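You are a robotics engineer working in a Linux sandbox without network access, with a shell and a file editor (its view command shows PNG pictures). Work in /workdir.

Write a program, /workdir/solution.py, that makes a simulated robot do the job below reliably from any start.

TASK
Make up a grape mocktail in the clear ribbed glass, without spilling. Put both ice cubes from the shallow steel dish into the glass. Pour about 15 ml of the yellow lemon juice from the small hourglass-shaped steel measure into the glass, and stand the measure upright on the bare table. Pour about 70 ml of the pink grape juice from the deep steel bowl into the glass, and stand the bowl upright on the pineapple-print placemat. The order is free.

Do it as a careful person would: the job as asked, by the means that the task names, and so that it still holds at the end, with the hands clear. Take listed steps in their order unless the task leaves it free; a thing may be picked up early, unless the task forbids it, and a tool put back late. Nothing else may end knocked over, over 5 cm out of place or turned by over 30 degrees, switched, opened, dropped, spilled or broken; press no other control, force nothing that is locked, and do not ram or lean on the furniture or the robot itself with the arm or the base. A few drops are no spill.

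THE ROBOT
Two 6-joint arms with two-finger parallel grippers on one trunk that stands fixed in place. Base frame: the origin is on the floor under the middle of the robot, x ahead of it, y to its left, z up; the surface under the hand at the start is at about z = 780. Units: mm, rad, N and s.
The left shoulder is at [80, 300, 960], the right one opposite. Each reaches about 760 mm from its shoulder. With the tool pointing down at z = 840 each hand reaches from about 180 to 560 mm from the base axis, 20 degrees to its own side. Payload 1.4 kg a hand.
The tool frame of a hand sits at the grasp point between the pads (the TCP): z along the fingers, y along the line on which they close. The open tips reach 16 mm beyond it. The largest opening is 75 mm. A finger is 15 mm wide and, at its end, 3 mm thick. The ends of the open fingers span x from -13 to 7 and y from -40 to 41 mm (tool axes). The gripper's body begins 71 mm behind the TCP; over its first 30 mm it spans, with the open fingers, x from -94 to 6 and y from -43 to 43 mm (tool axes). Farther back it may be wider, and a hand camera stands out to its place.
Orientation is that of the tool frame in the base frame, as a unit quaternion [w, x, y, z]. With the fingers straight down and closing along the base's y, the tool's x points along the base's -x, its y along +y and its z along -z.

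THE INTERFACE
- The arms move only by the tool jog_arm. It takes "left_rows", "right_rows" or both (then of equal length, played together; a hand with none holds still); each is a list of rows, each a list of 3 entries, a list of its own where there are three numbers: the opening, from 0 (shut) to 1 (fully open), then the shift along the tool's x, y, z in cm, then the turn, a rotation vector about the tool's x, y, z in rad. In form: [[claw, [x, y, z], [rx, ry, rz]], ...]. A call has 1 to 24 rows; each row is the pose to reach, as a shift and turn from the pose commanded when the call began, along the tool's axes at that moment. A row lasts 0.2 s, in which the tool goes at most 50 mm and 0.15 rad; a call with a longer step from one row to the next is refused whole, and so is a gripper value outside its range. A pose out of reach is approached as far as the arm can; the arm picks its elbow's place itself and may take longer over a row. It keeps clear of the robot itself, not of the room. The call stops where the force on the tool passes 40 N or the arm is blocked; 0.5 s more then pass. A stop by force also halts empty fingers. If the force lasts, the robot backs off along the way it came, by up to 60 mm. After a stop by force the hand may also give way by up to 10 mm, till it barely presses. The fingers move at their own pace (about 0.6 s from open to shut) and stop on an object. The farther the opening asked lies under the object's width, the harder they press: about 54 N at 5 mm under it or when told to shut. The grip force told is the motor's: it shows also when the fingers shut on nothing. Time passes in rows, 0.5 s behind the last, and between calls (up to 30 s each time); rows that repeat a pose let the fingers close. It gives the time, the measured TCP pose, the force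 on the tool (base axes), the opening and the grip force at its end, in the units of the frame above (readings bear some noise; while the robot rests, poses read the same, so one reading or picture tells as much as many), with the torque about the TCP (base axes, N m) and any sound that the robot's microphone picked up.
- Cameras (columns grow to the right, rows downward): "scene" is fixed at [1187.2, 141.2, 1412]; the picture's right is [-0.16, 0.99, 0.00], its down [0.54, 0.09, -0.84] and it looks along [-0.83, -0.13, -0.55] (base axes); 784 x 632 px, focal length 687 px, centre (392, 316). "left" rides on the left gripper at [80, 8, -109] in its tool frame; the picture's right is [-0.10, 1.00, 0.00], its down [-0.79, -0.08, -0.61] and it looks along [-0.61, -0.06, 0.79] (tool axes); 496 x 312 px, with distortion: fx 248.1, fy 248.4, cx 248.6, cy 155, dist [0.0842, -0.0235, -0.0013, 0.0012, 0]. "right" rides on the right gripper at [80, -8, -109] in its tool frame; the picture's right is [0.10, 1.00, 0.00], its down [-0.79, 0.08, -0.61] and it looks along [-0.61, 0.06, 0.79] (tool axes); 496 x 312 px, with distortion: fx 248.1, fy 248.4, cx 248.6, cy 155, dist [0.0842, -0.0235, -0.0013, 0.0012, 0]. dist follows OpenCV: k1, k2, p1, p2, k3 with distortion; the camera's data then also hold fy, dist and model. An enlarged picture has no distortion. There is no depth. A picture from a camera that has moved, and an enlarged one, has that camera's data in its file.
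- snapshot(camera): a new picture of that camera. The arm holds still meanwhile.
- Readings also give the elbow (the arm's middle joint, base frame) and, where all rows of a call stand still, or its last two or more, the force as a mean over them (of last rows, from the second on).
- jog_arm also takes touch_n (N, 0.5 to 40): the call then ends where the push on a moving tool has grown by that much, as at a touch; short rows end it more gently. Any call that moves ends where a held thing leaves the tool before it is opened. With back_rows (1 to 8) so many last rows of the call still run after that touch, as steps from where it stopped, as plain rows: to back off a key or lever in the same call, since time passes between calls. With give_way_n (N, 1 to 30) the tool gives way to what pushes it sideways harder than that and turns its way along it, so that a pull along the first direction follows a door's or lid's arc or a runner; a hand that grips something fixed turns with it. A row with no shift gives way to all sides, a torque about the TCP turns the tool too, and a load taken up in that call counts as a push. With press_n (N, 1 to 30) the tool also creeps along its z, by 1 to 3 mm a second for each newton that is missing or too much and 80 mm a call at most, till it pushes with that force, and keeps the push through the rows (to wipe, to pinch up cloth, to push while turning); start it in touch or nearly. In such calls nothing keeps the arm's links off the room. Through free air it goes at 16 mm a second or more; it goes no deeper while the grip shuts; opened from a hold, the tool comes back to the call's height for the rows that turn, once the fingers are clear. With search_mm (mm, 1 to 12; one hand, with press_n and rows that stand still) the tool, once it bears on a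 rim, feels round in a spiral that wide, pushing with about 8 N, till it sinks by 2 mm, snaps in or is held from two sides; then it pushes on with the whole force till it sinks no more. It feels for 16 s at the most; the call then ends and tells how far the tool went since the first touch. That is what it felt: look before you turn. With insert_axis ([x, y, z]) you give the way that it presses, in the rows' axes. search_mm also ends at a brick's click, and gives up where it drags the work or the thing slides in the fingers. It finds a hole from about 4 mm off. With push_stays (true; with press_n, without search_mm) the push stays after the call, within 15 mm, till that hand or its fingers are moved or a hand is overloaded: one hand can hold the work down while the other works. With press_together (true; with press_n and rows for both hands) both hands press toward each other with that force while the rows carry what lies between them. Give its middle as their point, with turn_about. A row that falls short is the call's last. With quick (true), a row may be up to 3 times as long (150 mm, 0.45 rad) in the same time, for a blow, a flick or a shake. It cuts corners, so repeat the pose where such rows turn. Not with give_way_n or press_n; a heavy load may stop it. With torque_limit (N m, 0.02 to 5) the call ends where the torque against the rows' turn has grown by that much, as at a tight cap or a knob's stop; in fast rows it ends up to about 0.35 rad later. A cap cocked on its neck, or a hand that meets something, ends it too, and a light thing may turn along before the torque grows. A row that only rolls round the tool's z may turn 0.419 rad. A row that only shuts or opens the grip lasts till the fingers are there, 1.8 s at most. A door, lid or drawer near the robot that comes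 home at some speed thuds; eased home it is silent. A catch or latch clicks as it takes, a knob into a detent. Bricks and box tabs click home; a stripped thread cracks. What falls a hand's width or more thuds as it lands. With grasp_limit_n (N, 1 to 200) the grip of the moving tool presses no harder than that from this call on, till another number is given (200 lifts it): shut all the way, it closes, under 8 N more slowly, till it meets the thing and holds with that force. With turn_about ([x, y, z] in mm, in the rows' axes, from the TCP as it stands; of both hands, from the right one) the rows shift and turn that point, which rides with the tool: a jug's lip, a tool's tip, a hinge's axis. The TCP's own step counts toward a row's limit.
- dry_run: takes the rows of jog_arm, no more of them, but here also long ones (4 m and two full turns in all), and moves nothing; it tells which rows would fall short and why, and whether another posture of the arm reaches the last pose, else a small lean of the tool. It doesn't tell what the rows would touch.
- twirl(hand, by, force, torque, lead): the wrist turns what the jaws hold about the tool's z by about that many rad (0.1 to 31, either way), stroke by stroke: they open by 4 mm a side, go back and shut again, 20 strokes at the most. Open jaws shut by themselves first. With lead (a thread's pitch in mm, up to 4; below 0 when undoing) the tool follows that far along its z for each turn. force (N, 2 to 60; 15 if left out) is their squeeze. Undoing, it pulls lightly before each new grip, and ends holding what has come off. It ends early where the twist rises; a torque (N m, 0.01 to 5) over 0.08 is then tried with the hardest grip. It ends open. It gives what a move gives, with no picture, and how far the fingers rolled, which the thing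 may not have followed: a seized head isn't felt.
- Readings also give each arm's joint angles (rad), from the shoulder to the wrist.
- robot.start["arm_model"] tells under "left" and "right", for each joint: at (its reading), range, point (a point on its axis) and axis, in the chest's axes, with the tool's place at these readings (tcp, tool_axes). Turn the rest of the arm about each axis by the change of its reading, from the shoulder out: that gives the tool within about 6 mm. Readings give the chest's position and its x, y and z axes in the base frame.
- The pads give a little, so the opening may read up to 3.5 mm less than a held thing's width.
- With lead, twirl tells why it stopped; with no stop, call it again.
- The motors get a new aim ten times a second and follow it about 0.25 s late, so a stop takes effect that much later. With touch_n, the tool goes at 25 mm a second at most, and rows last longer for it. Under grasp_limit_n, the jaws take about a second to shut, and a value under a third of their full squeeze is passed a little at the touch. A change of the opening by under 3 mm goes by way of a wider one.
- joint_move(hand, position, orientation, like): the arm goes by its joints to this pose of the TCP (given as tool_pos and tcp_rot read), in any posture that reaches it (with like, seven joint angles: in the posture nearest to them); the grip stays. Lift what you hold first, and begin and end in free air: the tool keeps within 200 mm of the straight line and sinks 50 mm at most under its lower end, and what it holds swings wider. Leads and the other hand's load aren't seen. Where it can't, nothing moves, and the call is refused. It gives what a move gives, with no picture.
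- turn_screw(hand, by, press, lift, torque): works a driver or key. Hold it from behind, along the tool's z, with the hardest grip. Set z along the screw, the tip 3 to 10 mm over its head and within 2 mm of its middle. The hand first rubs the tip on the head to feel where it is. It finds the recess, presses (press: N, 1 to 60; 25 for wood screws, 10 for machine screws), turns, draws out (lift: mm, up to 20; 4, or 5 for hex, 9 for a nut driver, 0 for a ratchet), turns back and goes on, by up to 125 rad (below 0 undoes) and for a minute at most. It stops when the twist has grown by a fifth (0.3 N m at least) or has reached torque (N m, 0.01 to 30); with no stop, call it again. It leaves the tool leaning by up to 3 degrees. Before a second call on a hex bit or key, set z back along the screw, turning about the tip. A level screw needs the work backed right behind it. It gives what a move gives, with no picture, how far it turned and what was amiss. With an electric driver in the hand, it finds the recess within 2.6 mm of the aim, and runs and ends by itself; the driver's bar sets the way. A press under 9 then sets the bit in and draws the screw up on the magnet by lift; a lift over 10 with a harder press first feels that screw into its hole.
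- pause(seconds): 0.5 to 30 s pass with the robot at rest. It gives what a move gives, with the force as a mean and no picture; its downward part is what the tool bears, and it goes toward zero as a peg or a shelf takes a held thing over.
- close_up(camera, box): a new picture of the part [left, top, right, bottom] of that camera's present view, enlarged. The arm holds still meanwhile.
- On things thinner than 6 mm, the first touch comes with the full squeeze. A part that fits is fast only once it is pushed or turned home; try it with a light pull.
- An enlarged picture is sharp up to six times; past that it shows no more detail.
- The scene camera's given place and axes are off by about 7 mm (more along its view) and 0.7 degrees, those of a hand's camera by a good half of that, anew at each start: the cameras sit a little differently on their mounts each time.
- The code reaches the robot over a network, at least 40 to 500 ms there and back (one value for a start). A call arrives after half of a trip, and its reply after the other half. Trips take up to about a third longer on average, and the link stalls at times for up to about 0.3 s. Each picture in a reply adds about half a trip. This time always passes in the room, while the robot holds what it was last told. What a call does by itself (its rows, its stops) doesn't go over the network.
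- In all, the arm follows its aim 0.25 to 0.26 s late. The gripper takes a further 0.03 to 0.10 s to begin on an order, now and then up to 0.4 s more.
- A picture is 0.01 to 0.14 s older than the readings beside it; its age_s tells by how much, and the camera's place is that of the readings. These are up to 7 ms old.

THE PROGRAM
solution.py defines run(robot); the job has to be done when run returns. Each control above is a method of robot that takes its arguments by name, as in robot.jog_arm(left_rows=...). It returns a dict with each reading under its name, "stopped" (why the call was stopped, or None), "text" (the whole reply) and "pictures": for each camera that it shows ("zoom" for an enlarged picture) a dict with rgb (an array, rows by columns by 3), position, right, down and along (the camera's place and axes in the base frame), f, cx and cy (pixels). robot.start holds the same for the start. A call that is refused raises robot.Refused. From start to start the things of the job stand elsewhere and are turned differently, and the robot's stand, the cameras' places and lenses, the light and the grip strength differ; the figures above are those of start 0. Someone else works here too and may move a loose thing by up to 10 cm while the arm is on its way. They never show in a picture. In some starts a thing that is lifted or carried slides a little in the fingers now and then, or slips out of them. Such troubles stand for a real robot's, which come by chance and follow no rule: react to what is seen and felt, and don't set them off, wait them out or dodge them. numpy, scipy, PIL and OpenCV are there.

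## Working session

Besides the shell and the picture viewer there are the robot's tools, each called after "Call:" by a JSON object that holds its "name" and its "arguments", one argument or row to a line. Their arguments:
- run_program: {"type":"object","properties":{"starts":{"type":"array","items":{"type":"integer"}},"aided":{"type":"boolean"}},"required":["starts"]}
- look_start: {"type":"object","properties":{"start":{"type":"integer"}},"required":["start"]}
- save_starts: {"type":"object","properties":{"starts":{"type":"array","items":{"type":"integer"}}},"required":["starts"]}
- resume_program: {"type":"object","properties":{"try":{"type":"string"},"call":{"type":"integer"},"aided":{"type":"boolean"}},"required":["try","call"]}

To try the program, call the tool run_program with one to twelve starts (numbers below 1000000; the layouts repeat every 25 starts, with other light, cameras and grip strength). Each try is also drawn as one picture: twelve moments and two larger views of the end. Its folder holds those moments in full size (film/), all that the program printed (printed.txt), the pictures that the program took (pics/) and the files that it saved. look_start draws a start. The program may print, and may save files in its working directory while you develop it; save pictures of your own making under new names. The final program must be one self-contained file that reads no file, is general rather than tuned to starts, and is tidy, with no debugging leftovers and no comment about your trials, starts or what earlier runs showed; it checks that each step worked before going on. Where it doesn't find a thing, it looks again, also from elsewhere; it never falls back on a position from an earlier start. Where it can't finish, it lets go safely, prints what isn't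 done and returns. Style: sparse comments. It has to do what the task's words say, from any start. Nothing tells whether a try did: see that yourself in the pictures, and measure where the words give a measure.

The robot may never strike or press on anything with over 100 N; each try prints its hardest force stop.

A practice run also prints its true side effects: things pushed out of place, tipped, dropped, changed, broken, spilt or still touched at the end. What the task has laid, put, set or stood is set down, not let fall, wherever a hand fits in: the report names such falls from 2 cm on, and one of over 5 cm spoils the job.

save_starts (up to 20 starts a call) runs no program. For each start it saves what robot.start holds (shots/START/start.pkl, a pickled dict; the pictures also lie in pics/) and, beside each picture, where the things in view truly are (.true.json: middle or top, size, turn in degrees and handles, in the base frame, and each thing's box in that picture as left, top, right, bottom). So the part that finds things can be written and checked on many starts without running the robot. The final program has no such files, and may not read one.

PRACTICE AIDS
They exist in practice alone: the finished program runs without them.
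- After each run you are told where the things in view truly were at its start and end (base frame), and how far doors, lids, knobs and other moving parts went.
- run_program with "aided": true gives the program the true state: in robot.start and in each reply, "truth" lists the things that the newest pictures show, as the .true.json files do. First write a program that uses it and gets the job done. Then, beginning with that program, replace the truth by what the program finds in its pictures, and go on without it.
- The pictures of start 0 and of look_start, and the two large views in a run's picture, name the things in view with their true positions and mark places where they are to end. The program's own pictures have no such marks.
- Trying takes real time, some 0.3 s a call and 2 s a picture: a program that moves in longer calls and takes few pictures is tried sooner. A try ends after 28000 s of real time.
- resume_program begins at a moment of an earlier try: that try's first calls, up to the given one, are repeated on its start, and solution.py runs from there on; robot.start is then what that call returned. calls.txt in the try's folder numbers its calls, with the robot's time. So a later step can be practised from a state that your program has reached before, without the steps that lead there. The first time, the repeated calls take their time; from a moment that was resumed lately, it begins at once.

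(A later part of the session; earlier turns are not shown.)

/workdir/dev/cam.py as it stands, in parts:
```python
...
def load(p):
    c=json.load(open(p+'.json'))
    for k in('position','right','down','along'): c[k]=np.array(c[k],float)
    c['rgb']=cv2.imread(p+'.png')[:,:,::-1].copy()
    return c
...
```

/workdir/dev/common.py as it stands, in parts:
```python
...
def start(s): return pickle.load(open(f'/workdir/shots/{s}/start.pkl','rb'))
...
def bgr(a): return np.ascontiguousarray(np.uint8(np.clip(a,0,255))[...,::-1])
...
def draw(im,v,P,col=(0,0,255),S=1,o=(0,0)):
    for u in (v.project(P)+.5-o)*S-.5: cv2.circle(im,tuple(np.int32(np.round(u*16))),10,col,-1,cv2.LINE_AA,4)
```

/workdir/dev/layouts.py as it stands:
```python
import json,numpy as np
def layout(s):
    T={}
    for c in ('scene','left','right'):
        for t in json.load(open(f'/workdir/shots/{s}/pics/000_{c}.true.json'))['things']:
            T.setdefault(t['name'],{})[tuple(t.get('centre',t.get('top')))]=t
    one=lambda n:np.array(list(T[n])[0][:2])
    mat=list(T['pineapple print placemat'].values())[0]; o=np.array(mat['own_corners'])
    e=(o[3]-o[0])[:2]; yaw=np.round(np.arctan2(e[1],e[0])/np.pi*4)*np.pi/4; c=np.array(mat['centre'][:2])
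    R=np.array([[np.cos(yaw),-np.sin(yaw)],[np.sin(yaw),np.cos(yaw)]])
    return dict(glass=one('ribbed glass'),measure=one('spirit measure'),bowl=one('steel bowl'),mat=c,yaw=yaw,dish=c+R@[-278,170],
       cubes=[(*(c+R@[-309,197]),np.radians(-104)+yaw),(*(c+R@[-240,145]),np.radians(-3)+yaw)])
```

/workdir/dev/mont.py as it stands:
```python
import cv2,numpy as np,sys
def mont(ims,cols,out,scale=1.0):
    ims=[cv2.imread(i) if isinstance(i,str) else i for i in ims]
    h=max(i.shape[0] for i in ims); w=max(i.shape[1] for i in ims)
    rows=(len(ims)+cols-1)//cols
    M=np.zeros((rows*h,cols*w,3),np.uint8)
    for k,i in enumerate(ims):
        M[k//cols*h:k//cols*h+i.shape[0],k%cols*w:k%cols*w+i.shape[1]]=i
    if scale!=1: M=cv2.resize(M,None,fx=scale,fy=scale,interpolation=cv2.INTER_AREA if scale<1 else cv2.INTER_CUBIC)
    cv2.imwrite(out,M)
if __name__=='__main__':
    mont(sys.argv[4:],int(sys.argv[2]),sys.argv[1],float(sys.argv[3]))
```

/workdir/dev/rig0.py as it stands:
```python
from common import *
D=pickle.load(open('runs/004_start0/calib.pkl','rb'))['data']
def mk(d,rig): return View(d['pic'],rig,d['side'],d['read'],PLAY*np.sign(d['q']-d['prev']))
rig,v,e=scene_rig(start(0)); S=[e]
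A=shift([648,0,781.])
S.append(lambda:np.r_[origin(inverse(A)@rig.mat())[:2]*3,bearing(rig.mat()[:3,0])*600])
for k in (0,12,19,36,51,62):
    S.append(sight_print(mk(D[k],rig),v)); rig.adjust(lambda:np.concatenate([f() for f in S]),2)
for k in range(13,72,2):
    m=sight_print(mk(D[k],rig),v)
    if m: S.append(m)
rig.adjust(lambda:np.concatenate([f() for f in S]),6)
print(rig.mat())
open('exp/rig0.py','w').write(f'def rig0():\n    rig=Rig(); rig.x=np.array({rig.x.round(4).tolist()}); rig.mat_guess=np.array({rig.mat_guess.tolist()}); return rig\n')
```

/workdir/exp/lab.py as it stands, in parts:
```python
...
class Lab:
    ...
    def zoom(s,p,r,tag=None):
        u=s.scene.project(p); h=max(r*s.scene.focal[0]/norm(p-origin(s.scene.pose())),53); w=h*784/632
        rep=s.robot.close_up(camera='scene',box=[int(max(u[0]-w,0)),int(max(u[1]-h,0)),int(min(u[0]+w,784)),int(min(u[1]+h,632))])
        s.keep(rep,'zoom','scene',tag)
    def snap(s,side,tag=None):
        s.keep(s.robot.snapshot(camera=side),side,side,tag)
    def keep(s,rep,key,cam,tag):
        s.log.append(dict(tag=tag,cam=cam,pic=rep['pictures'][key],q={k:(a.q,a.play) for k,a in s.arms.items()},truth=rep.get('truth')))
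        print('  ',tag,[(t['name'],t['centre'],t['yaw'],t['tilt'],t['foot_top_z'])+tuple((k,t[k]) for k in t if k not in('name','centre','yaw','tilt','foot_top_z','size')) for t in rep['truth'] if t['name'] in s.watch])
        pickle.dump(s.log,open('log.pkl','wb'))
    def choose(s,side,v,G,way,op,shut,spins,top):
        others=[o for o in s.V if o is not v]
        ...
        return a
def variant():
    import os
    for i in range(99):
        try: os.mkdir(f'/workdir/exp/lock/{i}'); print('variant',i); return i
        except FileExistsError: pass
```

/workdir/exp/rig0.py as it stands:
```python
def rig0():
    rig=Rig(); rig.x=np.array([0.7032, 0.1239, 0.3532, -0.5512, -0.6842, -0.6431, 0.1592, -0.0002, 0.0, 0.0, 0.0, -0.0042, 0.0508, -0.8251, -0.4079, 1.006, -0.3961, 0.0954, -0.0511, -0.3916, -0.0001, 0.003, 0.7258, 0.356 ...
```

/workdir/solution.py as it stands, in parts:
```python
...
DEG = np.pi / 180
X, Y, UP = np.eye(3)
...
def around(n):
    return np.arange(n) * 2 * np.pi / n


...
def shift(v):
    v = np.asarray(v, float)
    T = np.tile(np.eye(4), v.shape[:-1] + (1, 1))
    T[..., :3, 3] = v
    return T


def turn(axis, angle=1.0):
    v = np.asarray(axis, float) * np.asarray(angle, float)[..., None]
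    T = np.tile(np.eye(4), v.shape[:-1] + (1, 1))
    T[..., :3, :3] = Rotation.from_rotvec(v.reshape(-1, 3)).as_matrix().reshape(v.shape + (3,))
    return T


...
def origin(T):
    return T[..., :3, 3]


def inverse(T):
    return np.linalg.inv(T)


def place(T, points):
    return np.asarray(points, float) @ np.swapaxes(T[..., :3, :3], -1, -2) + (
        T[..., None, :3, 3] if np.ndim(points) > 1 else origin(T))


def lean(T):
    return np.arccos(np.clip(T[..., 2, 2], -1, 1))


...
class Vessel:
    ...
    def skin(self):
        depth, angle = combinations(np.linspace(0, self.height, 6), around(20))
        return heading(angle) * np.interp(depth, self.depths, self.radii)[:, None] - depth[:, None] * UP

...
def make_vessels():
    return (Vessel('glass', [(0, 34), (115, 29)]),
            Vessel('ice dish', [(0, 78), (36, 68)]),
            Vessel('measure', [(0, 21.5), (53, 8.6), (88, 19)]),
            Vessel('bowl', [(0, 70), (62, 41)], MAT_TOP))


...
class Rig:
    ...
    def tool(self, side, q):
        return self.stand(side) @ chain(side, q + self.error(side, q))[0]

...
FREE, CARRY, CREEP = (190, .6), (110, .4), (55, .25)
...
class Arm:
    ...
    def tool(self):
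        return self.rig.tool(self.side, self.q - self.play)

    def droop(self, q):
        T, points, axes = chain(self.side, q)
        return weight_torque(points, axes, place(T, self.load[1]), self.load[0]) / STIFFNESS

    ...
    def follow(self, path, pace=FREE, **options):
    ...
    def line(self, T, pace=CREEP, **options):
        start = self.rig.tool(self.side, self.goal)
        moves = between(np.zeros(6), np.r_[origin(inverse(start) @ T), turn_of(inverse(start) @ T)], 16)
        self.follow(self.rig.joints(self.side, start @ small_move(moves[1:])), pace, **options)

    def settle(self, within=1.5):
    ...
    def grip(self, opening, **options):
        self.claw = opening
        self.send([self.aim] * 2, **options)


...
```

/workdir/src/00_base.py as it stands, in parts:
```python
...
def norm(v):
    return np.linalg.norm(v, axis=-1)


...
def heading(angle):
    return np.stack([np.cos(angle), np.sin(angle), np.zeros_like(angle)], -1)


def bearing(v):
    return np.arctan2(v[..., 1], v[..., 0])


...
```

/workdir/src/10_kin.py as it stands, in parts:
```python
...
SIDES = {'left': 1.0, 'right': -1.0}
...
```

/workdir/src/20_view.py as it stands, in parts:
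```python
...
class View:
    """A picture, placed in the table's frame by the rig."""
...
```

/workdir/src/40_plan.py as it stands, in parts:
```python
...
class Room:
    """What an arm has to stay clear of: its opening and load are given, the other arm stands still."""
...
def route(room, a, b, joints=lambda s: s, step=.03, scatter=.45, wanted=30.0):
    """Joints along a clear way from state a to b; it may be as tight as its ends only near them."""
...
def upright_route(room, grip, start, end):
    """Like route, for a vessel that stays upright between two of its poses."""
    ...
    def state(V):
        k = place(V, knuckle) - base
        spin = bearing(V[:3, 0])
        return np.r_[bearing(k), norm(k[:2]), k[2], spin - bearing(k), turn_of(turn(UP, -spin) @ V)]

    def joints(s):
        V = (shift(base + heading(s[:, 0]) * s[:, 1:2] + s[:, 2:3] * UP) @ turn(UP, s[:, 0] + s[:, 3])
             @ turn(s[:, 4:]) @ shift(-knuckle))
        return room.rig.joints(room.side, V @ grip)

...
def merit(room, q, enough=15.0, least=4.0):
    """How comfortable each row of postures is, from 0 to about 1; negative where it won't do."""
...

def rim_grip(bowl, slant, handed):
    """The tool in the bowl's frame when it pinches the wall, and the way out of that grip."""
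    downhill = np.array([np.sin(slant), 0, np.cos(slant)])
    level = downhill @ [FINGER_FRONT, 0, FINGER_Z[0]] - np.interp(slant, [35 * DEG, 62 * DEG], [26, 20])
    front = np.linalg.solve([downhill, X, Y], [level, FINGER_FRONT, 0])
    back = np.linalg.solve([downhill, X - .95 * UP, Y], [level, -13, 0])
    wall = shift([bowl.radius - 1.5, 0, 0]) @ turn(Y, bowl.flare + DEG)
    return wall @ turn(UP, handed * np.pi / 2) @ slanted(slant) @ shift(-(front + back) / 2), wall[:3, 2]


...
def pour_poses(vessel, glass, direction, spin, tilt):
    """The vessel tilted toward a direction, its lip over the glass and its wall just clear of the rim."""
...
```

View /workdir/view/m.png

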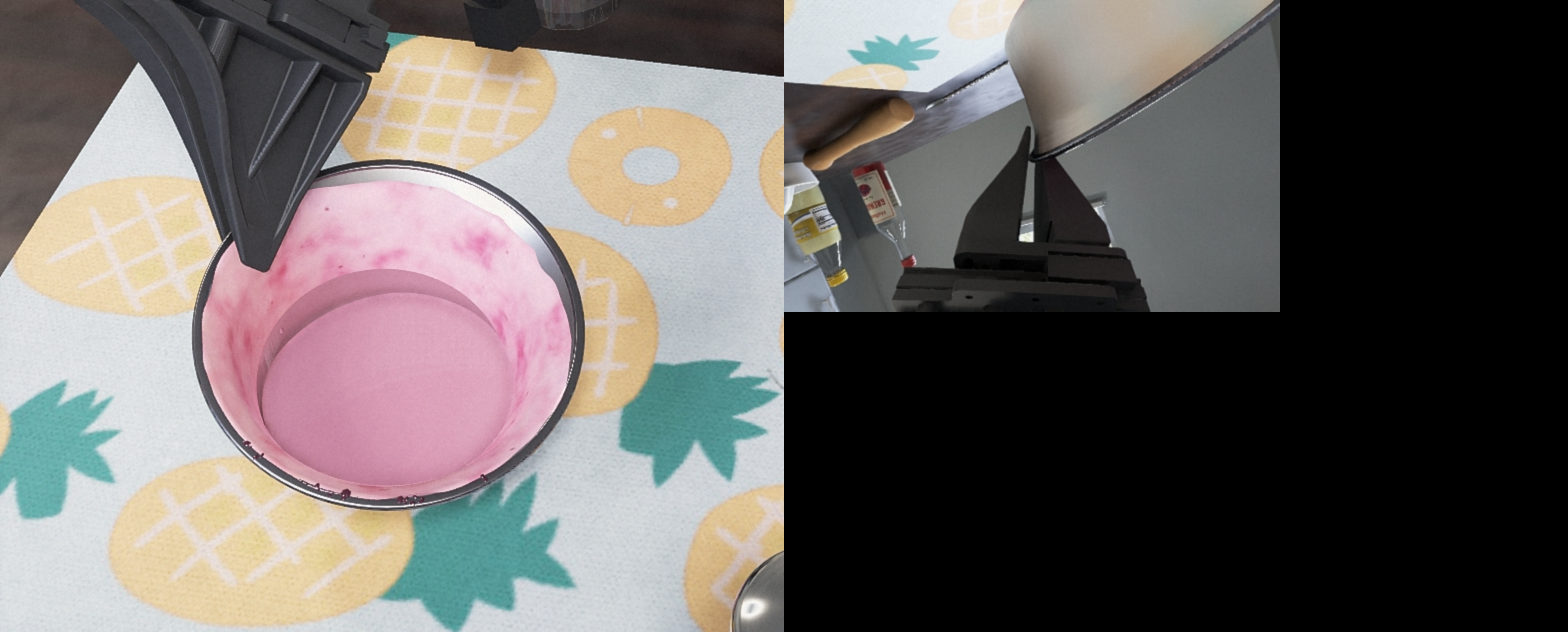

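View /workdir/runs/008_start0/film.png

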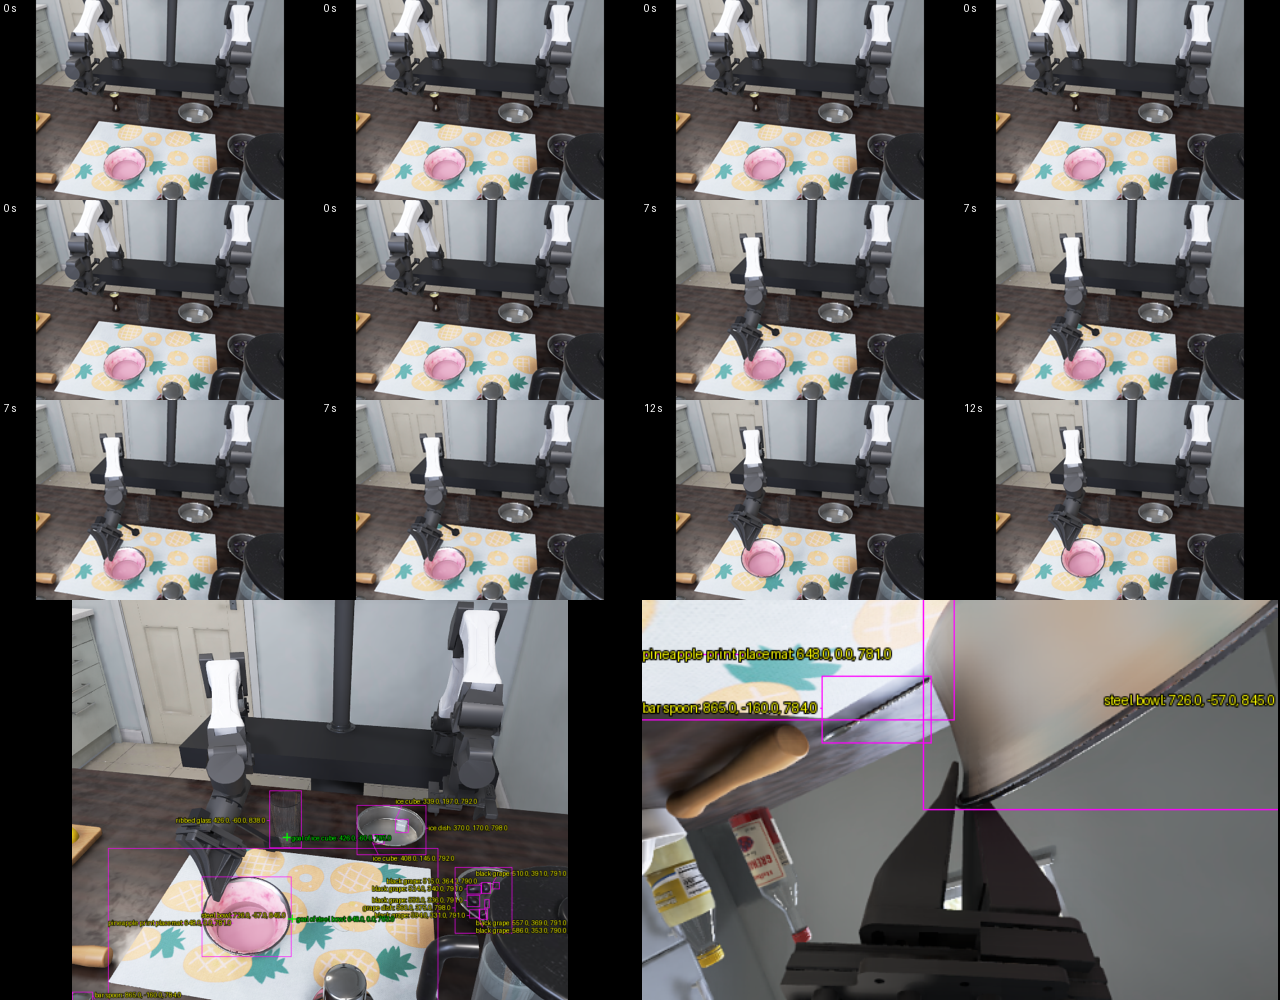

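```bash
cd /workdir && df -h . | tail -1 && cat > exp/tape.py <<'E'


# ---- development only: record and replay ----
import pickle as _pk, os as _os
def _pack(r):
    r=dict(r); r['pictures']={k:dict(p,rgb=cv2.imencode('.png',np.asarray(p['rgb'],np.uint8))[1]) for k,p in (r.get('pictures') or {}).items()}; return r
def _unpack(r):
    r=dict(r); r['pictures']={k:dict(p,rgb=cv2.imdecode(p['rgb'],1)) for k,p in r['pictures'].items()}; return r
def read_tape(path):
    out=[]
    with open(path,'rb') as f:
        while True:
            try: out.append(_pk.load(f))
            except EOFError: return out
class Tape:
    def __init__(s,robot,replay=None,upto=0,record=True):
        s._r=robot; s.Refused=robot.Refused; s._old=read_tape(f'/workdir/runs/{replay}/tape.pkl')[:upto+1] if replay else []
        s._f=open('tape.pkl','wb') if record else None; s.n=0
        s.start=_unpack(s._old[0][2]) if replay else robot.start; s._put('start',{},s.start); s.truth=s.start.get('truth'); s.clock=0
    def _put(s,name,kw,r):
        if s._f: _pk.dump((name,kw,_pack(r) if isinstance(r,dict) else r),s._f); s._f.flush()
    def __getattr__(s,name):
        def call(**kw):
            s.n+=1
            if s.n<len(s._old):
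                n0,k0,r=s._old[s.n]
                flat=lambda k:np.array([x for key in sorted(k) if key.endswith('_rows') for row in k[key] for x in (row[0],*row[1],*row[2])])
                if n0!=name or flat(k0).shape!=flat(kw).shape or not np.allclose(flat(k0),flat(kw),atol=2e-3): raise RuntimeError(f'replay differs at call {s.n}: {n0} vs {name}')
                r=_unpack(r) if isinstance(r,dict) else r
            else:
                try: r=getattr(s._r,name)(**kw)
                except s._r.Refused as e: r=str(e)
            s._put(name,kw,r)
            if isinstance(r,str): raise s.Refused(r)
            s.truth=r.get('truth') or s.truth; s.clock=r.get('clock',s.clock)
            return r
        return call
_run=run
def run(robot):
    _run(Tape(robot,*RESUME))
E
cat > build.sh <<'E'
#!/bin/bash
# usage: build.sh exp/eN.py [try call]
cd /workdir; cat src/*.py exp/rig0.py exp/lab.py $1 exp/tape.py > solution.py
if [ -n "$2" ]; then echo "RESUME=('$2',$3)" >> solution.py; else echo "RESUME=()" >> solution.py; fi
E
chmod +x build.sh
python3 - <<'E'
s=open('/workdir/src/40_plan.py').read()
s=s.replace("def rim_grip(bowl, slant, handed):","def rim_grip(bowl, slant, handed, depth):").replace("np.interp(slant, [35 * DEG, 62 * DEG], [26, 20])","depth")
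open('/workdir/src/40_plan.py','w').write(s)
s=open('/workdir/exp/lab.py').read()
s=s.replace("        pickle.dump(s.log,open('log.pkl','wb'))\n","").replace("print('  ',tag,","print('  ',s.robot.n,tag,")
s=s.replace("def variant():","""    def true(s,name):
        return [t for t in s.robot.truth if t['name']==name][0]
def variant():""")
open('/workdir/exp/lab.py','w').write(s)
E
cat > exp/e3.py <<'E'
def run(robot):
    s=Lab(robot); s.watch=['steel bowl']; rig=s.rig; side='right'; a=s.arms[side]; v=s.bowl
    a.line(shift(80*UP)@a.tool(),FREE); others=s.V[:3]
    for slant,depth,move in ((55,30,[0,0,0]),(45,38,[-90,-90,0]),(22,28,[0,0,0]),(22,42,None)):
        G,way=rim_grip(v,slant*DEG,1,depth)
        A=around(72); P=shift(v.at)@turn(UP,A[:,None])@shift(np.array([0*way,30*way,60*way]))@G
        m=merit(Room(rig,side,others,None,30),rig.joints(side,P)); k=m.argmax(); print('GRIP',slant,depth,m[k],A[k]/DEG)
        if m[k]<0: continue
        V0=shift(v.at)@turn(UP,A[k]); a.claw=30
        a.follow(route(Room(rig,side,s.V),a.goal,rig.joints(side,V0@shift(60*way)@G)))
        a.line(V0@G); a.settle(); a.grip(0); s.zoom(v.at,v.radius+50,'shut'); o=a.opening
        a.load=(.25,place(inverse(G),[0,0,-40]))
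        a.line(shift(50*UP)@V0@G); print('lift err',a.q-a.goal,'droop',a.droop(a.goal),o,a.opening,'arm tilt',lean(a.tool()@inverse(G))/DEG); s.zoom(v.at+30*UP,v.radius+50,'lifted')
        robot.pause(seconds=5); s.snap(side,'later')
        if move is None: break
        V0=shift(move)@V0; a.line(shift(50*UP)@V0@G); a.line(V0@G); a.load=(0,np.zeros(3)); a.grip(30); a.line(V0@shift(60*way)@G)
        s.zoom(origin(V0),v.radius+50,'down'); v.at[:2]=s.true('steel bowl')['centre'][:2]
    s.glass=make_vessels()[0]; s.glass.at=np.array([560,-100,870.])
    _,g,d=s.choose(side,v,G,way,30,5,np.radians(np.arange(75,286,15)),85)
    room=Room(rig,side,others,None,5,place(inverse(G),v.skin()))
    a.follow(upright_route(room,G,shift(50*UP)@V0,pour_poses(v,s.glass,g,d,np.array(0.))),CARRY)
    a.follow(s.rig.joints('right',pour_poses(v,s.glass,g,d,np.linspace(0,85,40)*DEG)@G),(110,.5))
    s.zoom(s.glass.at,150,'flow'); robot.pause(seconds=2); s.zoom(s.glass.at,150,'empty')
E
./build.sh exp/e3.py
cat > dev/fake.py <<'E'
"""dry check of an experiment with an ideal fake robot"""
import sys,runpy,pickle,os,numpy as np
os.makedirs('/tmp/fake',exist_ok=True); os.chdir('/tmp/fake')
g={}; exec(compile(open('/workdir/solution.py').read(),'solution.py','exec'),g)
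class R:
    class Refused(Exception): pass
    def __init__(s):
        s.start=pickle.load(open('/workdir/shots/0/start.pkl','rb')); s.state={k:v for k,v in s.start.items() if k!='pictures'}; s.t=0
        s.state['truth']=s.start['truth']=[dict(name=n,centre=c,yaw=y,tilt=0,foot_top_z=0) for n,c,y in (('steel bowl',[728,-50,812],0),('spirit measure',[368,-212,824],0),('ice cube',[339,197,792],-104),('ice cube',[408,145,792],-3))]
        s.T={k:g['chain'](k,g['Arm'](s,None,k).q)[0] for k in ('left','right')}
    def jog_arm(s,**kw):
        for k,sg in g['SIDES'].items():
            if k+'_rows' in kw:
                c,p,r=kw[k+'_rows'][-1]; s.T[k]=s.T[k]@g['small_move'](np.r_[np.array(p)*10,r]); q=g['solve'](k,s.T[k]); n=len(kw[k+'_rows'])
                s.state[k+'_joint angles']=[-sg*q[0],q[1],0,q[2],q[3],np.pi/2-sg*q[4],-sg*q[5]]; s.state[k+'_opening']=c*75
        s.t+=.5+.2*n; s.state['clock']=s.t
        return dict(s.state,stopped=None)
    def pause(s,seconds): s.t+=seconds; return dict(s.state,stopped=None)
    def snapshot(s,camera): return dict(truth=s.state['truth'],pictures={camera:s.start['pictures'][camera]})
    def close_up(s,camera,box): return dict(truth=s.state['truth'],pictures={'zoom':s.start['pictures'][camera]})
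r=R(); g['_run'](g['Tape'](r,record=False)); print('sim time',r.t)
E
python3 dev/fake.py 2>&1 | cut -c1-220 | tail -40
```

```text
/dev/vda        252G  1.7G   80G   3% /
GRIP 55 30 1.1245611067468648 244.99999999999997
   10 shut [('steel bowl', [728, -50, 812], 0, 0, 0)]
lift err [ 0.004 -0.031 -0.023 -0.046  0.003  0.023] droop [ 0.     0.021  0.014  0.051  0.003 -0.018] 0.0 0.0 arm tilt 6.245764963641515
   12 lifted [('steel bowl', [728, -50, 812], 0, 0, 0)]
   14 later [('steel bowl', [728, -50, 812], 0, 0, 0)]
   19 down [('steel bowl', [728, -50, 812], 0, 0, 0)]
GRIP 45 38 0.9666215549903693 235.00000000000003
   27 shut [('steel bowl', [728, -50, 812], 0, 0, 0)]
lift err [ 0.004 -0.031 -0.023 -0.039  0.003  0.021] droop [ 0.     0.021  0.014  0.048  0.003 -0.015] 0.0 0.0 arm tilt 5.76384194241318
   29 lifted [('steel bowl', [728, -50, 812], 0, 0, 0)]
   31 later [('steel bowl', [728, -50, 812], 0, 0, 0)]
   36 down [('steel bowl', [728, -50, 812], 0, 0, 0)]
GRIP 22 28 -1.0 0.0
GRIP 22 42 -1.0 0.0
plan -1.0 1.1324480979801275 0.0 119.99999999999999 135.0 [ 0.266    nan    nan    nan -0.523 -1.331] [-0.054  0.853  1.071  0.724 -0.356  0.351] [ 0.577  0.474  1.902 -0.599  1.003 -0.495]
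   39 flow [('steel bowl', [728, -50, 812], 0, 0, 0)]
   41 empty [('steel bowl', [728, -50, 812], 0, 0, 0)]
sim time 57.099999999999994
```

Call:
{"name": "run_program", "arguments": {
  "starts": [0],
  "aided": true
}}

```text
start 0: the program crashed; ended at 29 s after 20 calls; force stops 0; side effects: juice bowl is still touched; picture: runs/009_start0/film.png
truly, at the start (base frame, mm): ice cube middle [339.0, 197.0, 792.0], turned -104.0 degrees; ribbed glass middle [426.0, -60.0, 838.0], turned -100.0 degrees; ice cube middle [408.0, 145.0, 792.0], turned -3.0 degrees; spirit measure middle [368.0, -212.0, 824.0], turned -96.0 degrees; dark wooden table top [670.0, 0.0, 780.0], turned -90.0 degrees; steel bowl middle [728.0, -50.0, 812.0], turned 82.0 degrees; pineapple print placemat middle [648.0, 0.0, 781.0], its own corners [[468.0, 260.0, 781.0], [468.0, -260.0, 781.0], [828.0, -260.0, 781.0], [828.0, 260.0, 781.0]], 100% lying open; ice dish middle [370.0, 170.0, 798.0], turned -90.0 degrees; black grape middle [524.0, 340.0, 791.0], turned -83.0 degrees; black grape middle [515.0, 364.0, 790.0], turned -174.0 degrees; black grape middle [510.0, 391.0, 791.0], turned 67.0 degrees; black grape middle [556.0, 336.0, 791.0], turned 39.0 degrees; black grape middle [557.0, 369.0, 791.0], turned 119.0 degrees; grape dish middle [560.0, 375.0, 798.0], turned -90.0 degrees; black grape middle [586.0, 353.0, 790.0], turned -62.0 degrees; black grape middle [594.0, 331.0, 791.0], turned -145.0 degrees
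truly, at the end (base frame, mm): ice cube middle [339.0, 197.0, 792.0], turned -104.0 degrees; ribbed glass middle [426.0, -60.0, 838.0], turned -100.0 degrees; ice cube middle [408.0, 145.0, 792.0], turned -3.0 degrees; dark wooden table top [670.0, 0.0, 780.0], turned -90.0 degrees; steel bowl middle [748.0, -59.0, 814.0], turned 63.0 degrees; pineapple print placemat middle [648.0, 0.0, 781.0], its own corners [[468.0, 260.0, 781.0], [468.0, -260.0, 781.0], [828.0, -260.0, 781.0], [828.0, 260.0, 781.0]], 100% lying open; ice dish middle [370.0, 170.0, 798.0], turned -90.0 degrees; black grape middle [524.0, 340.0, 791.0], turned -83.0 degrees; black grape middle [515.0, 364.0, 790.0], turned -174.0 degrees; black grape middle [510.0, 391.0, 791.0], turned 67.0 degrees; bar spoon middle [865.0, -160.0, 784.0], turned -90.0 degrees; black grape middle [556.0, 336.0, 791.0], turned 39.0 degrees; black grape middle [557.0, 369.0, 791.0], turned 119.0 degrees; grape dish middle [560.0, 375.0, 798.0], turned -90.0 degrees; black grape middle [586.0, 353.0, 790.0], turned -62.0 degrees; black grape middle [594.0, 331.0, 791.0], turned -145.0 degrees
GRIP 55 30 1.1245611067468648 244.99999999999997
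   7 shut [('steel bowl', [742.0, -53.0, 817.0], 71.0, 8, [774.0, 859.0])]
lift err [ 0.006  0.009 -0.    -0.016  0.002  0.013] droop [ 0.     0.021  0.014  0.051  0.003 -0.018] 6.3 6.3 arm tilt 0.8010097550395929
   9 lifted [('steel bowl', [733.0, -57.0, 846.0], 72.0, 11, [798.0, 895.0])]
   11 later [('steel bowl', [733.0, -57.0, 848.0], 72.0, 11, [799.0, 896.0])]
   16 down [('steel bowl', [739.0, -54.0, 812.0], 74.0, 0, [781.0, 843.0])]
GRIP 45 38 0.6601773426384474 235.00000000000003
   20 shut [('steel bowl', [748.0, -59.0, 814.0], 63.0, 4, [777.0, 852.0])]
Traceback (most recent call last):
  File "solution.py", line 848, in run
    _run(Tape(robot,*RESUME))
    ~~~~^^^^^^^^^^^^^^^^^^^^^
  File "solution.py", line 798, in run
    a.line(shift(50*UP)@V0@G); print('lift err',a.q-a.goal,'droop',a.droop(a.goal),o,a.opening,'arm tilt',lean(a.tool()@inverse(G))/DEG); s.zoom(v.at+30*UP,v.radius+50,'lifted')
    ~~~~~~^^^^^^^^^^^^^^^^^^^
  File "solution.py", line 698, in line
    self.follow(self.rig.joints(self.side, start @ small_move(moves[1:])), pace, **options)
    ~~~~~~~~~~~^^^^^^^^^^^^^^^^^^^^^^^^^^^^^^^^^^^^^^^^^^^^^^^^^^^^^^^^^^^^^^^^^^^^^^^^^^^^
  File "solution.py", line 681, in follow
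    raise Trouble(f'a pose is out of reach of the {self.side} arm')
<run_path>.Trouble: a pose is out of reach of the right arm
```

```bash
cd /workdir && ls runs/009_start0/pics; P=runs/009_start0; python3 dev/mont.py view/m.png 3 .7 $P/pics/*_zoom.png $P/pics/01*_right.png
```

```text
000_left.json
000_left.png
000_right.json
000_right.png
000_scene.json
000_scene.png
001_scene.json
001_scene.png
008_zoom.json
008_zoom.png
010_zoom.json
010_zoom.png
013_right.json
013_right.png
019_zoom.json
019_zoom.png
023_zoom.json
023_zoom.png
```

View /workdir/view/m.png

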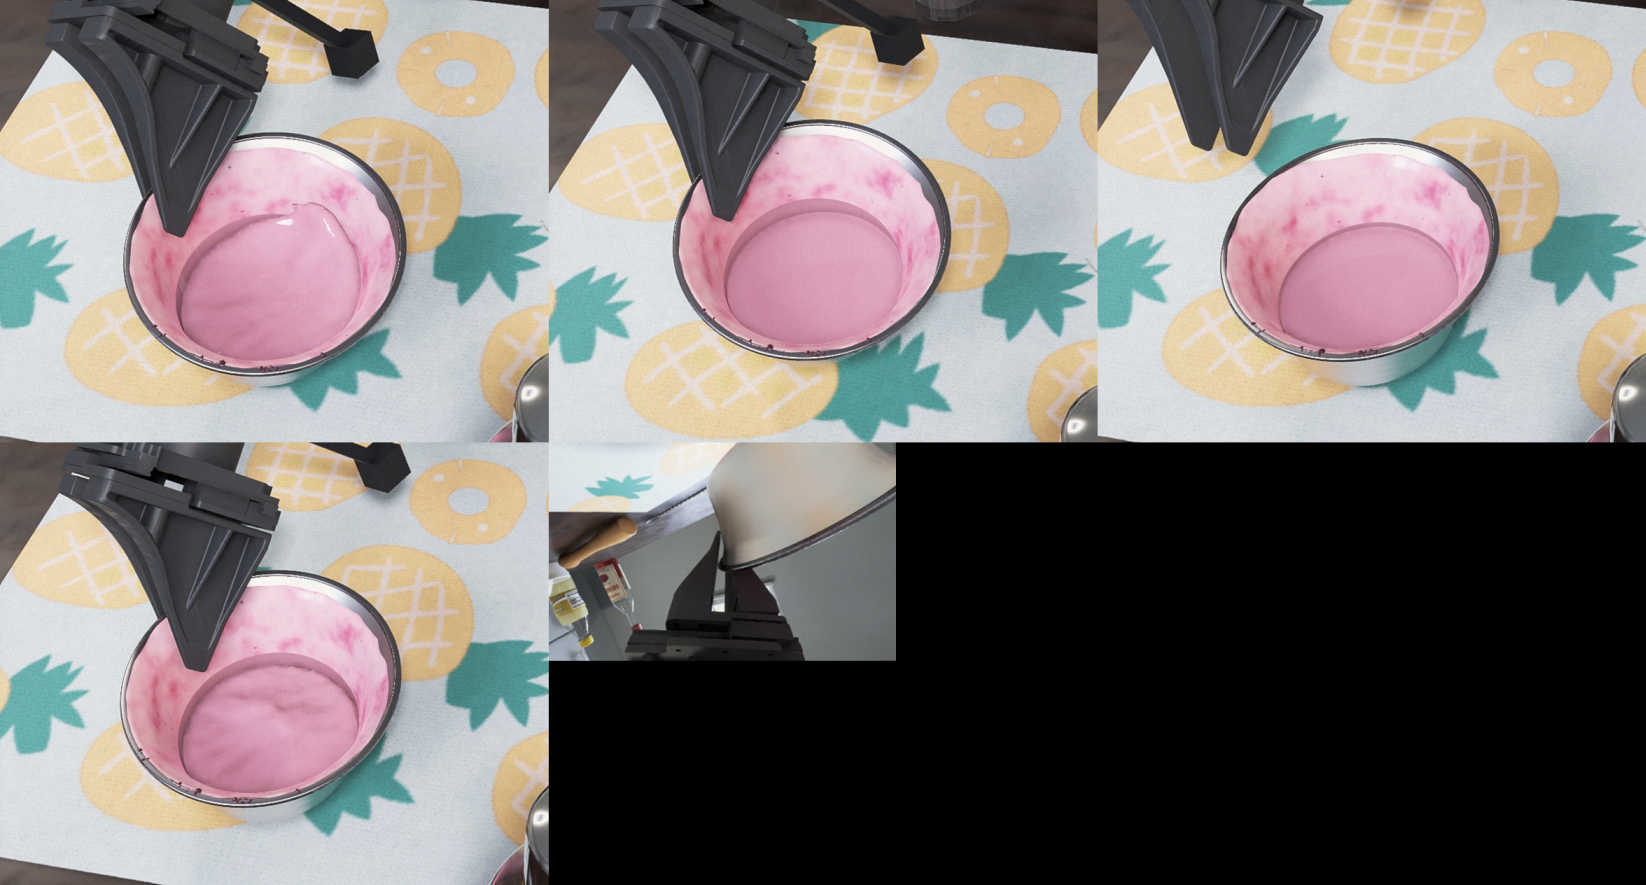

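```bash
cd /workdir && cat >> dev/common.py <<'E'
def tape(run):
    out=[]
    with open(f'/workdir/runs/{run}/tape.pkl','rb') as f:
        while True:
            try: out.append(pickle.load(f))
            except EOFError: return out
def pic_of(entry):
    p=list(entry[2]['pictures'].values())[0]; return dict(p,rgb=cv2.imdecode(p['rgb'],1))
def q_of(T,n,side):
    while side+'_joint angles' not in T[n][2]: n-=1
    j,s=T[n][2][side+'_joint angles'],SIDES[side]; return np.array([-s*j[0],j[1],j[3],j[4],-s*(j[5]-np.pi/2),-s*j[6]])
def view_of(T,n,rig):
    cam=T[n][1]['camera']; return View(pic_of(T[n]),rig,cam,None if cam=='scene' else q_of(T,n,cam))
E
cat > dev/t7.py <<'E'
from common import *
rig=rig0(); T=tape('009_start0')
v=view_of(T,16,rig); c=np.array([739,-54,841.3])
im=cv2.resize(bgr(v.rgb)[170:560,150:600],None,fx=3,fy=3,interpolation=cv2.INTER_CUBIC)
draw(im,v,c+68.5*heading(around(36)),S=3,o=(150,170))
cv2.imwrite('view/a.png',im)
v=view_of(T,11,rig)
cv2.imwrite('view/b.png',cv2.resize(bgr(v.rgb)[0:220,180:496],None,fx=4,fy=4,interpolation=cv2.INTER_CUBIC))
for s in range(40):
    p=start(s)['pictures']['scene']; L=layout(s); d=np.array(p['position'])-[*L['glass'],895]
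    print(s,np.round(p['position']),round(p['f']),'az',round(bearing(d)/DEG),'el',round(np.arcsin(d[2]/norm(d))/DEG),round(norm(d)),'glass',L['glass'],'measure',L['measure'],'bowl',L['bowl'],'mat',L['mat'],round(L['yaw']/DEG))
E
python3 dev/t7.py
```

```text
0 [1187.  141. 1412.] 687 az 15 el 33 942 glass [426. -60.] measure [ 368. -212.] bowl [728. -50.] mat [648.   0.] 0
1 [1030.  354. 1608.] 765 az 38 el 43 1048 glass [ 425. -120.] measure [ 407. -205.] bowl [780. -54.] mat [698. -50.] 0
2 [1131.  573. 1871.] 868 az 42 el 44 1394 glass [395. -97.] measure [ 375. -303.] bowl [736. -25.] mat [698. -50.] 0
3 [1156.  568. 1913.] 868 az 43 el 45 1448 glass [ 398. -130.] measure [ 305. -247.] bowl [ 741. -158.] mat [ 648. -100.] 0
4 [ 909. -414. 1527.] 812 az -46 el 42 936 glass [428.  83.] measure [ 303. -164.] bowl [635. 159.] mat [698.  50.] 0
5 [1204.  -62. 1418.] 628 az -15 el 31 1021 glass [358. 170.] measure [ 308. -100.] bowl [736.  15.] mat [698. 150.] 0
6 [ 710. -407. 1679.] 722 az -56 el 48 1061 glass [315. 188.] measure [239. -37.] bowl [684. 158.] mat [648. 200.] 0
7 [ 735. -411. 1652.] 678 az -43 el 60 878 glass [ 409. -108.] measure [ 485. -209.] bowl [654. -70.] mat [698. -50.] 0
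8 [1051.  -83. 1539.] 638 az 9 el 44 925 glass [ 396. -190.] measure [ 414. -367.] bowl [650.  79.] mat [648. -50.] 0
9 [ 968. -439. 1478.] 727 az -27 el 42 875 glass [ 388. -141.] measure [ 516. -348.] bowl [647.  38.] mat [698. -50.] 0
10 [ 661.  502. 1726.] 868 az 65 el 50 1078 glass [ 374. -122.] measure [ 379. -274.] bowl [ 728. -177.] mat [698. -50.] 0
11 [1096. -404. 1466.] 730 az -23 el 37 946 glass [ 401. -112.] measure [ 419. -298.] bowl [765.  78.] mat [648.   0.] 0
12 [ 794. -643. 1987.] 868 az -57 el 57 1308 glass [400. -41.] measure [ 479. -172.] bowl [ 684. -154.] mat [698. -50.] 0
13 [ 969.  -62. 1655.] 643 az -21 el 57 904 glass [514. 117.] measure [443. -35.] bowl [ 631. -123.] mat [ 741. -105.] -45
14 [1446.   30. 1643.] 868 az 12 el 34 1333 glass [ 366. -195.] measure [ 424. -412.] bowl [694. -16.] mat [ 698. -150.] 0
15 [  80. -381. 1680.] 815 az -127 el 55 959 glass [410.  61.] measure [ 328. -111.] bowl [622. -80.] mat [698.  50.] 0
16 [ 130. -945. 1719.] 751 az -96 el 49 1091 glass [ 206. -234.] measure [  16. -500.] bowl [ 595. -421.] mat [ 458. -458.] -45
17 [ 697.  443. 1698.] 772 az 62 el 52 1015 glass [ 404. -105.] measure [ 307. -169.] bowl [719. -81.] mat [ 648. -100.] 0
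18 [1132.  -76. 1551.] 602 az -10 el 44 937 glass [473.  36.] measure [ 373. -180.] bowl [753. -28.] mat [748.   0.] 0
19 [ 232.  452. 1720.] 732 az 102 el 55 1011 glass [ 355. -119.] measure [ 424. -267.] bowl [ 745. -102.] mat [ 698. -150.] 0
20 [1275.   53. 1868.] 851 az 12 el 46 1350 glass [ 360. -141.] measure [ 453. -385.] bowl [710. -87.] mat [698. -50.] 0
21 [1268.  219. 1941.] 868 az 22 el 46 1450 glass [ 336. -155.] measure [ 442. -242.] bowl [ 674. -209.] mat [ 698. -150.] 0
22 [ 837.  527. 1661.] 723 az 40 el 52 972 glass [381. 140.] measure [ 347. -129.] bowl [782. 163.] mat [698. 150.] 0
23 [ 907.  519. 1725.] 807 az 43 el 51 1069 glass [414.  59.] measure [ 490. -173.] bowl [647.  47.] mat [748. 100.] 0
24 [ 706.  410. 1679.] 725 az 58 el 52 991 glass [ 388. -106.] measure [ 397. -240.] bowl [692.  84.] mat [698. -50.] 0
25 [ 899.  337. 1649.] 770 az 40 el 51 975 glass [426. -60.] measure [ 368. -212.] bowl [728. -50.] mat [648.   0.] 0
26 [ 985.  219. 1702.] 668 az 31 el 51 1039 glass [ 425. -120.] measure [ 407. -205.] bowl [780. -54.] mat [698. -50.] 0
27 [ 324. -868. 1885.] 868 az -95 el 52 1257 glass [395. -97.] measure [ 375. -303.] bowl [736. -25.] mat [698. -50.] 0
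28 [1120.  225. 1608.] 799 az 26 el 42 1075 glass [ 398. -130.] measure [ 305. -247.] bowl [ 741. -158.] mat [ 648. -100.] 0
29 [ 740. -390. 1665.] 868 az -57 el 54 956 glass [428.  83.] measure [ 303. -164.] bowl [635. 159.] mat [698.  50.] 0
30 [ 513. -500. 1690.] 691 az -77 el 49 1051 glass [358. 170.] measure [ 308. -100.] bowl [736.  15.] mat [698. 150.] 0
31 [1415.  182. 1677.] 868 az 0 el 35 1349 glass [315. 188.] measure [239. -37.] bowl [684. 158.] mat [648. 200.] 0
32 [1089. -185. 1476.] 633 az -6 el 40 898 glass [ 409. -108.] measure [ 485. -209.] bowl [654. -70.] mat [698. -50.] 0
33 [1082. -108. 1496.] 653 az 7 el 41 916 glass [ 396. -190.] measure [ 414. -367.] bowl [650.  79.] mat [648. -50.] 0
34 [ 865.  412. 1536.] 742 az 49 el 41 971 glass [ 388. -141.] measure [ 516. -348.] bowl [647.  38.] mat [698. -50.] 0
35 [1112.   81. 1624.] 696 az 15 el 44 1057 glass [ 374. -122.] measure [ 379. -274.] bowl [ 728. -177.] mat [698. -50.] 0
36 [1250. -732. 1607.] 868 az -36 el 34 1270 glass [ 401. -112.] measure [ 419. -298.] bowl [765.  78.] mat [648.   0.] 0
37 [1129. -108. 1549.] 642 az -5 el 42 982 glass [400. -41.] measure [ 479. -172.] bowl [ 684. -154.] mat [698. -50.] 0
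38 [ 744. -672. 1903.] 868 az -74 el 51 1301 glass [514. 117.] measure [443. -35.] bowl [ 631. -123.] mat [ 741. -105.] -45
39 [1086. -123. 1547.] 605 az 6 el 42 974 glass [ 366. -195.] measure [ 424. -412.] bowl [694. -16.] mat [ 698. -150.] 0
```

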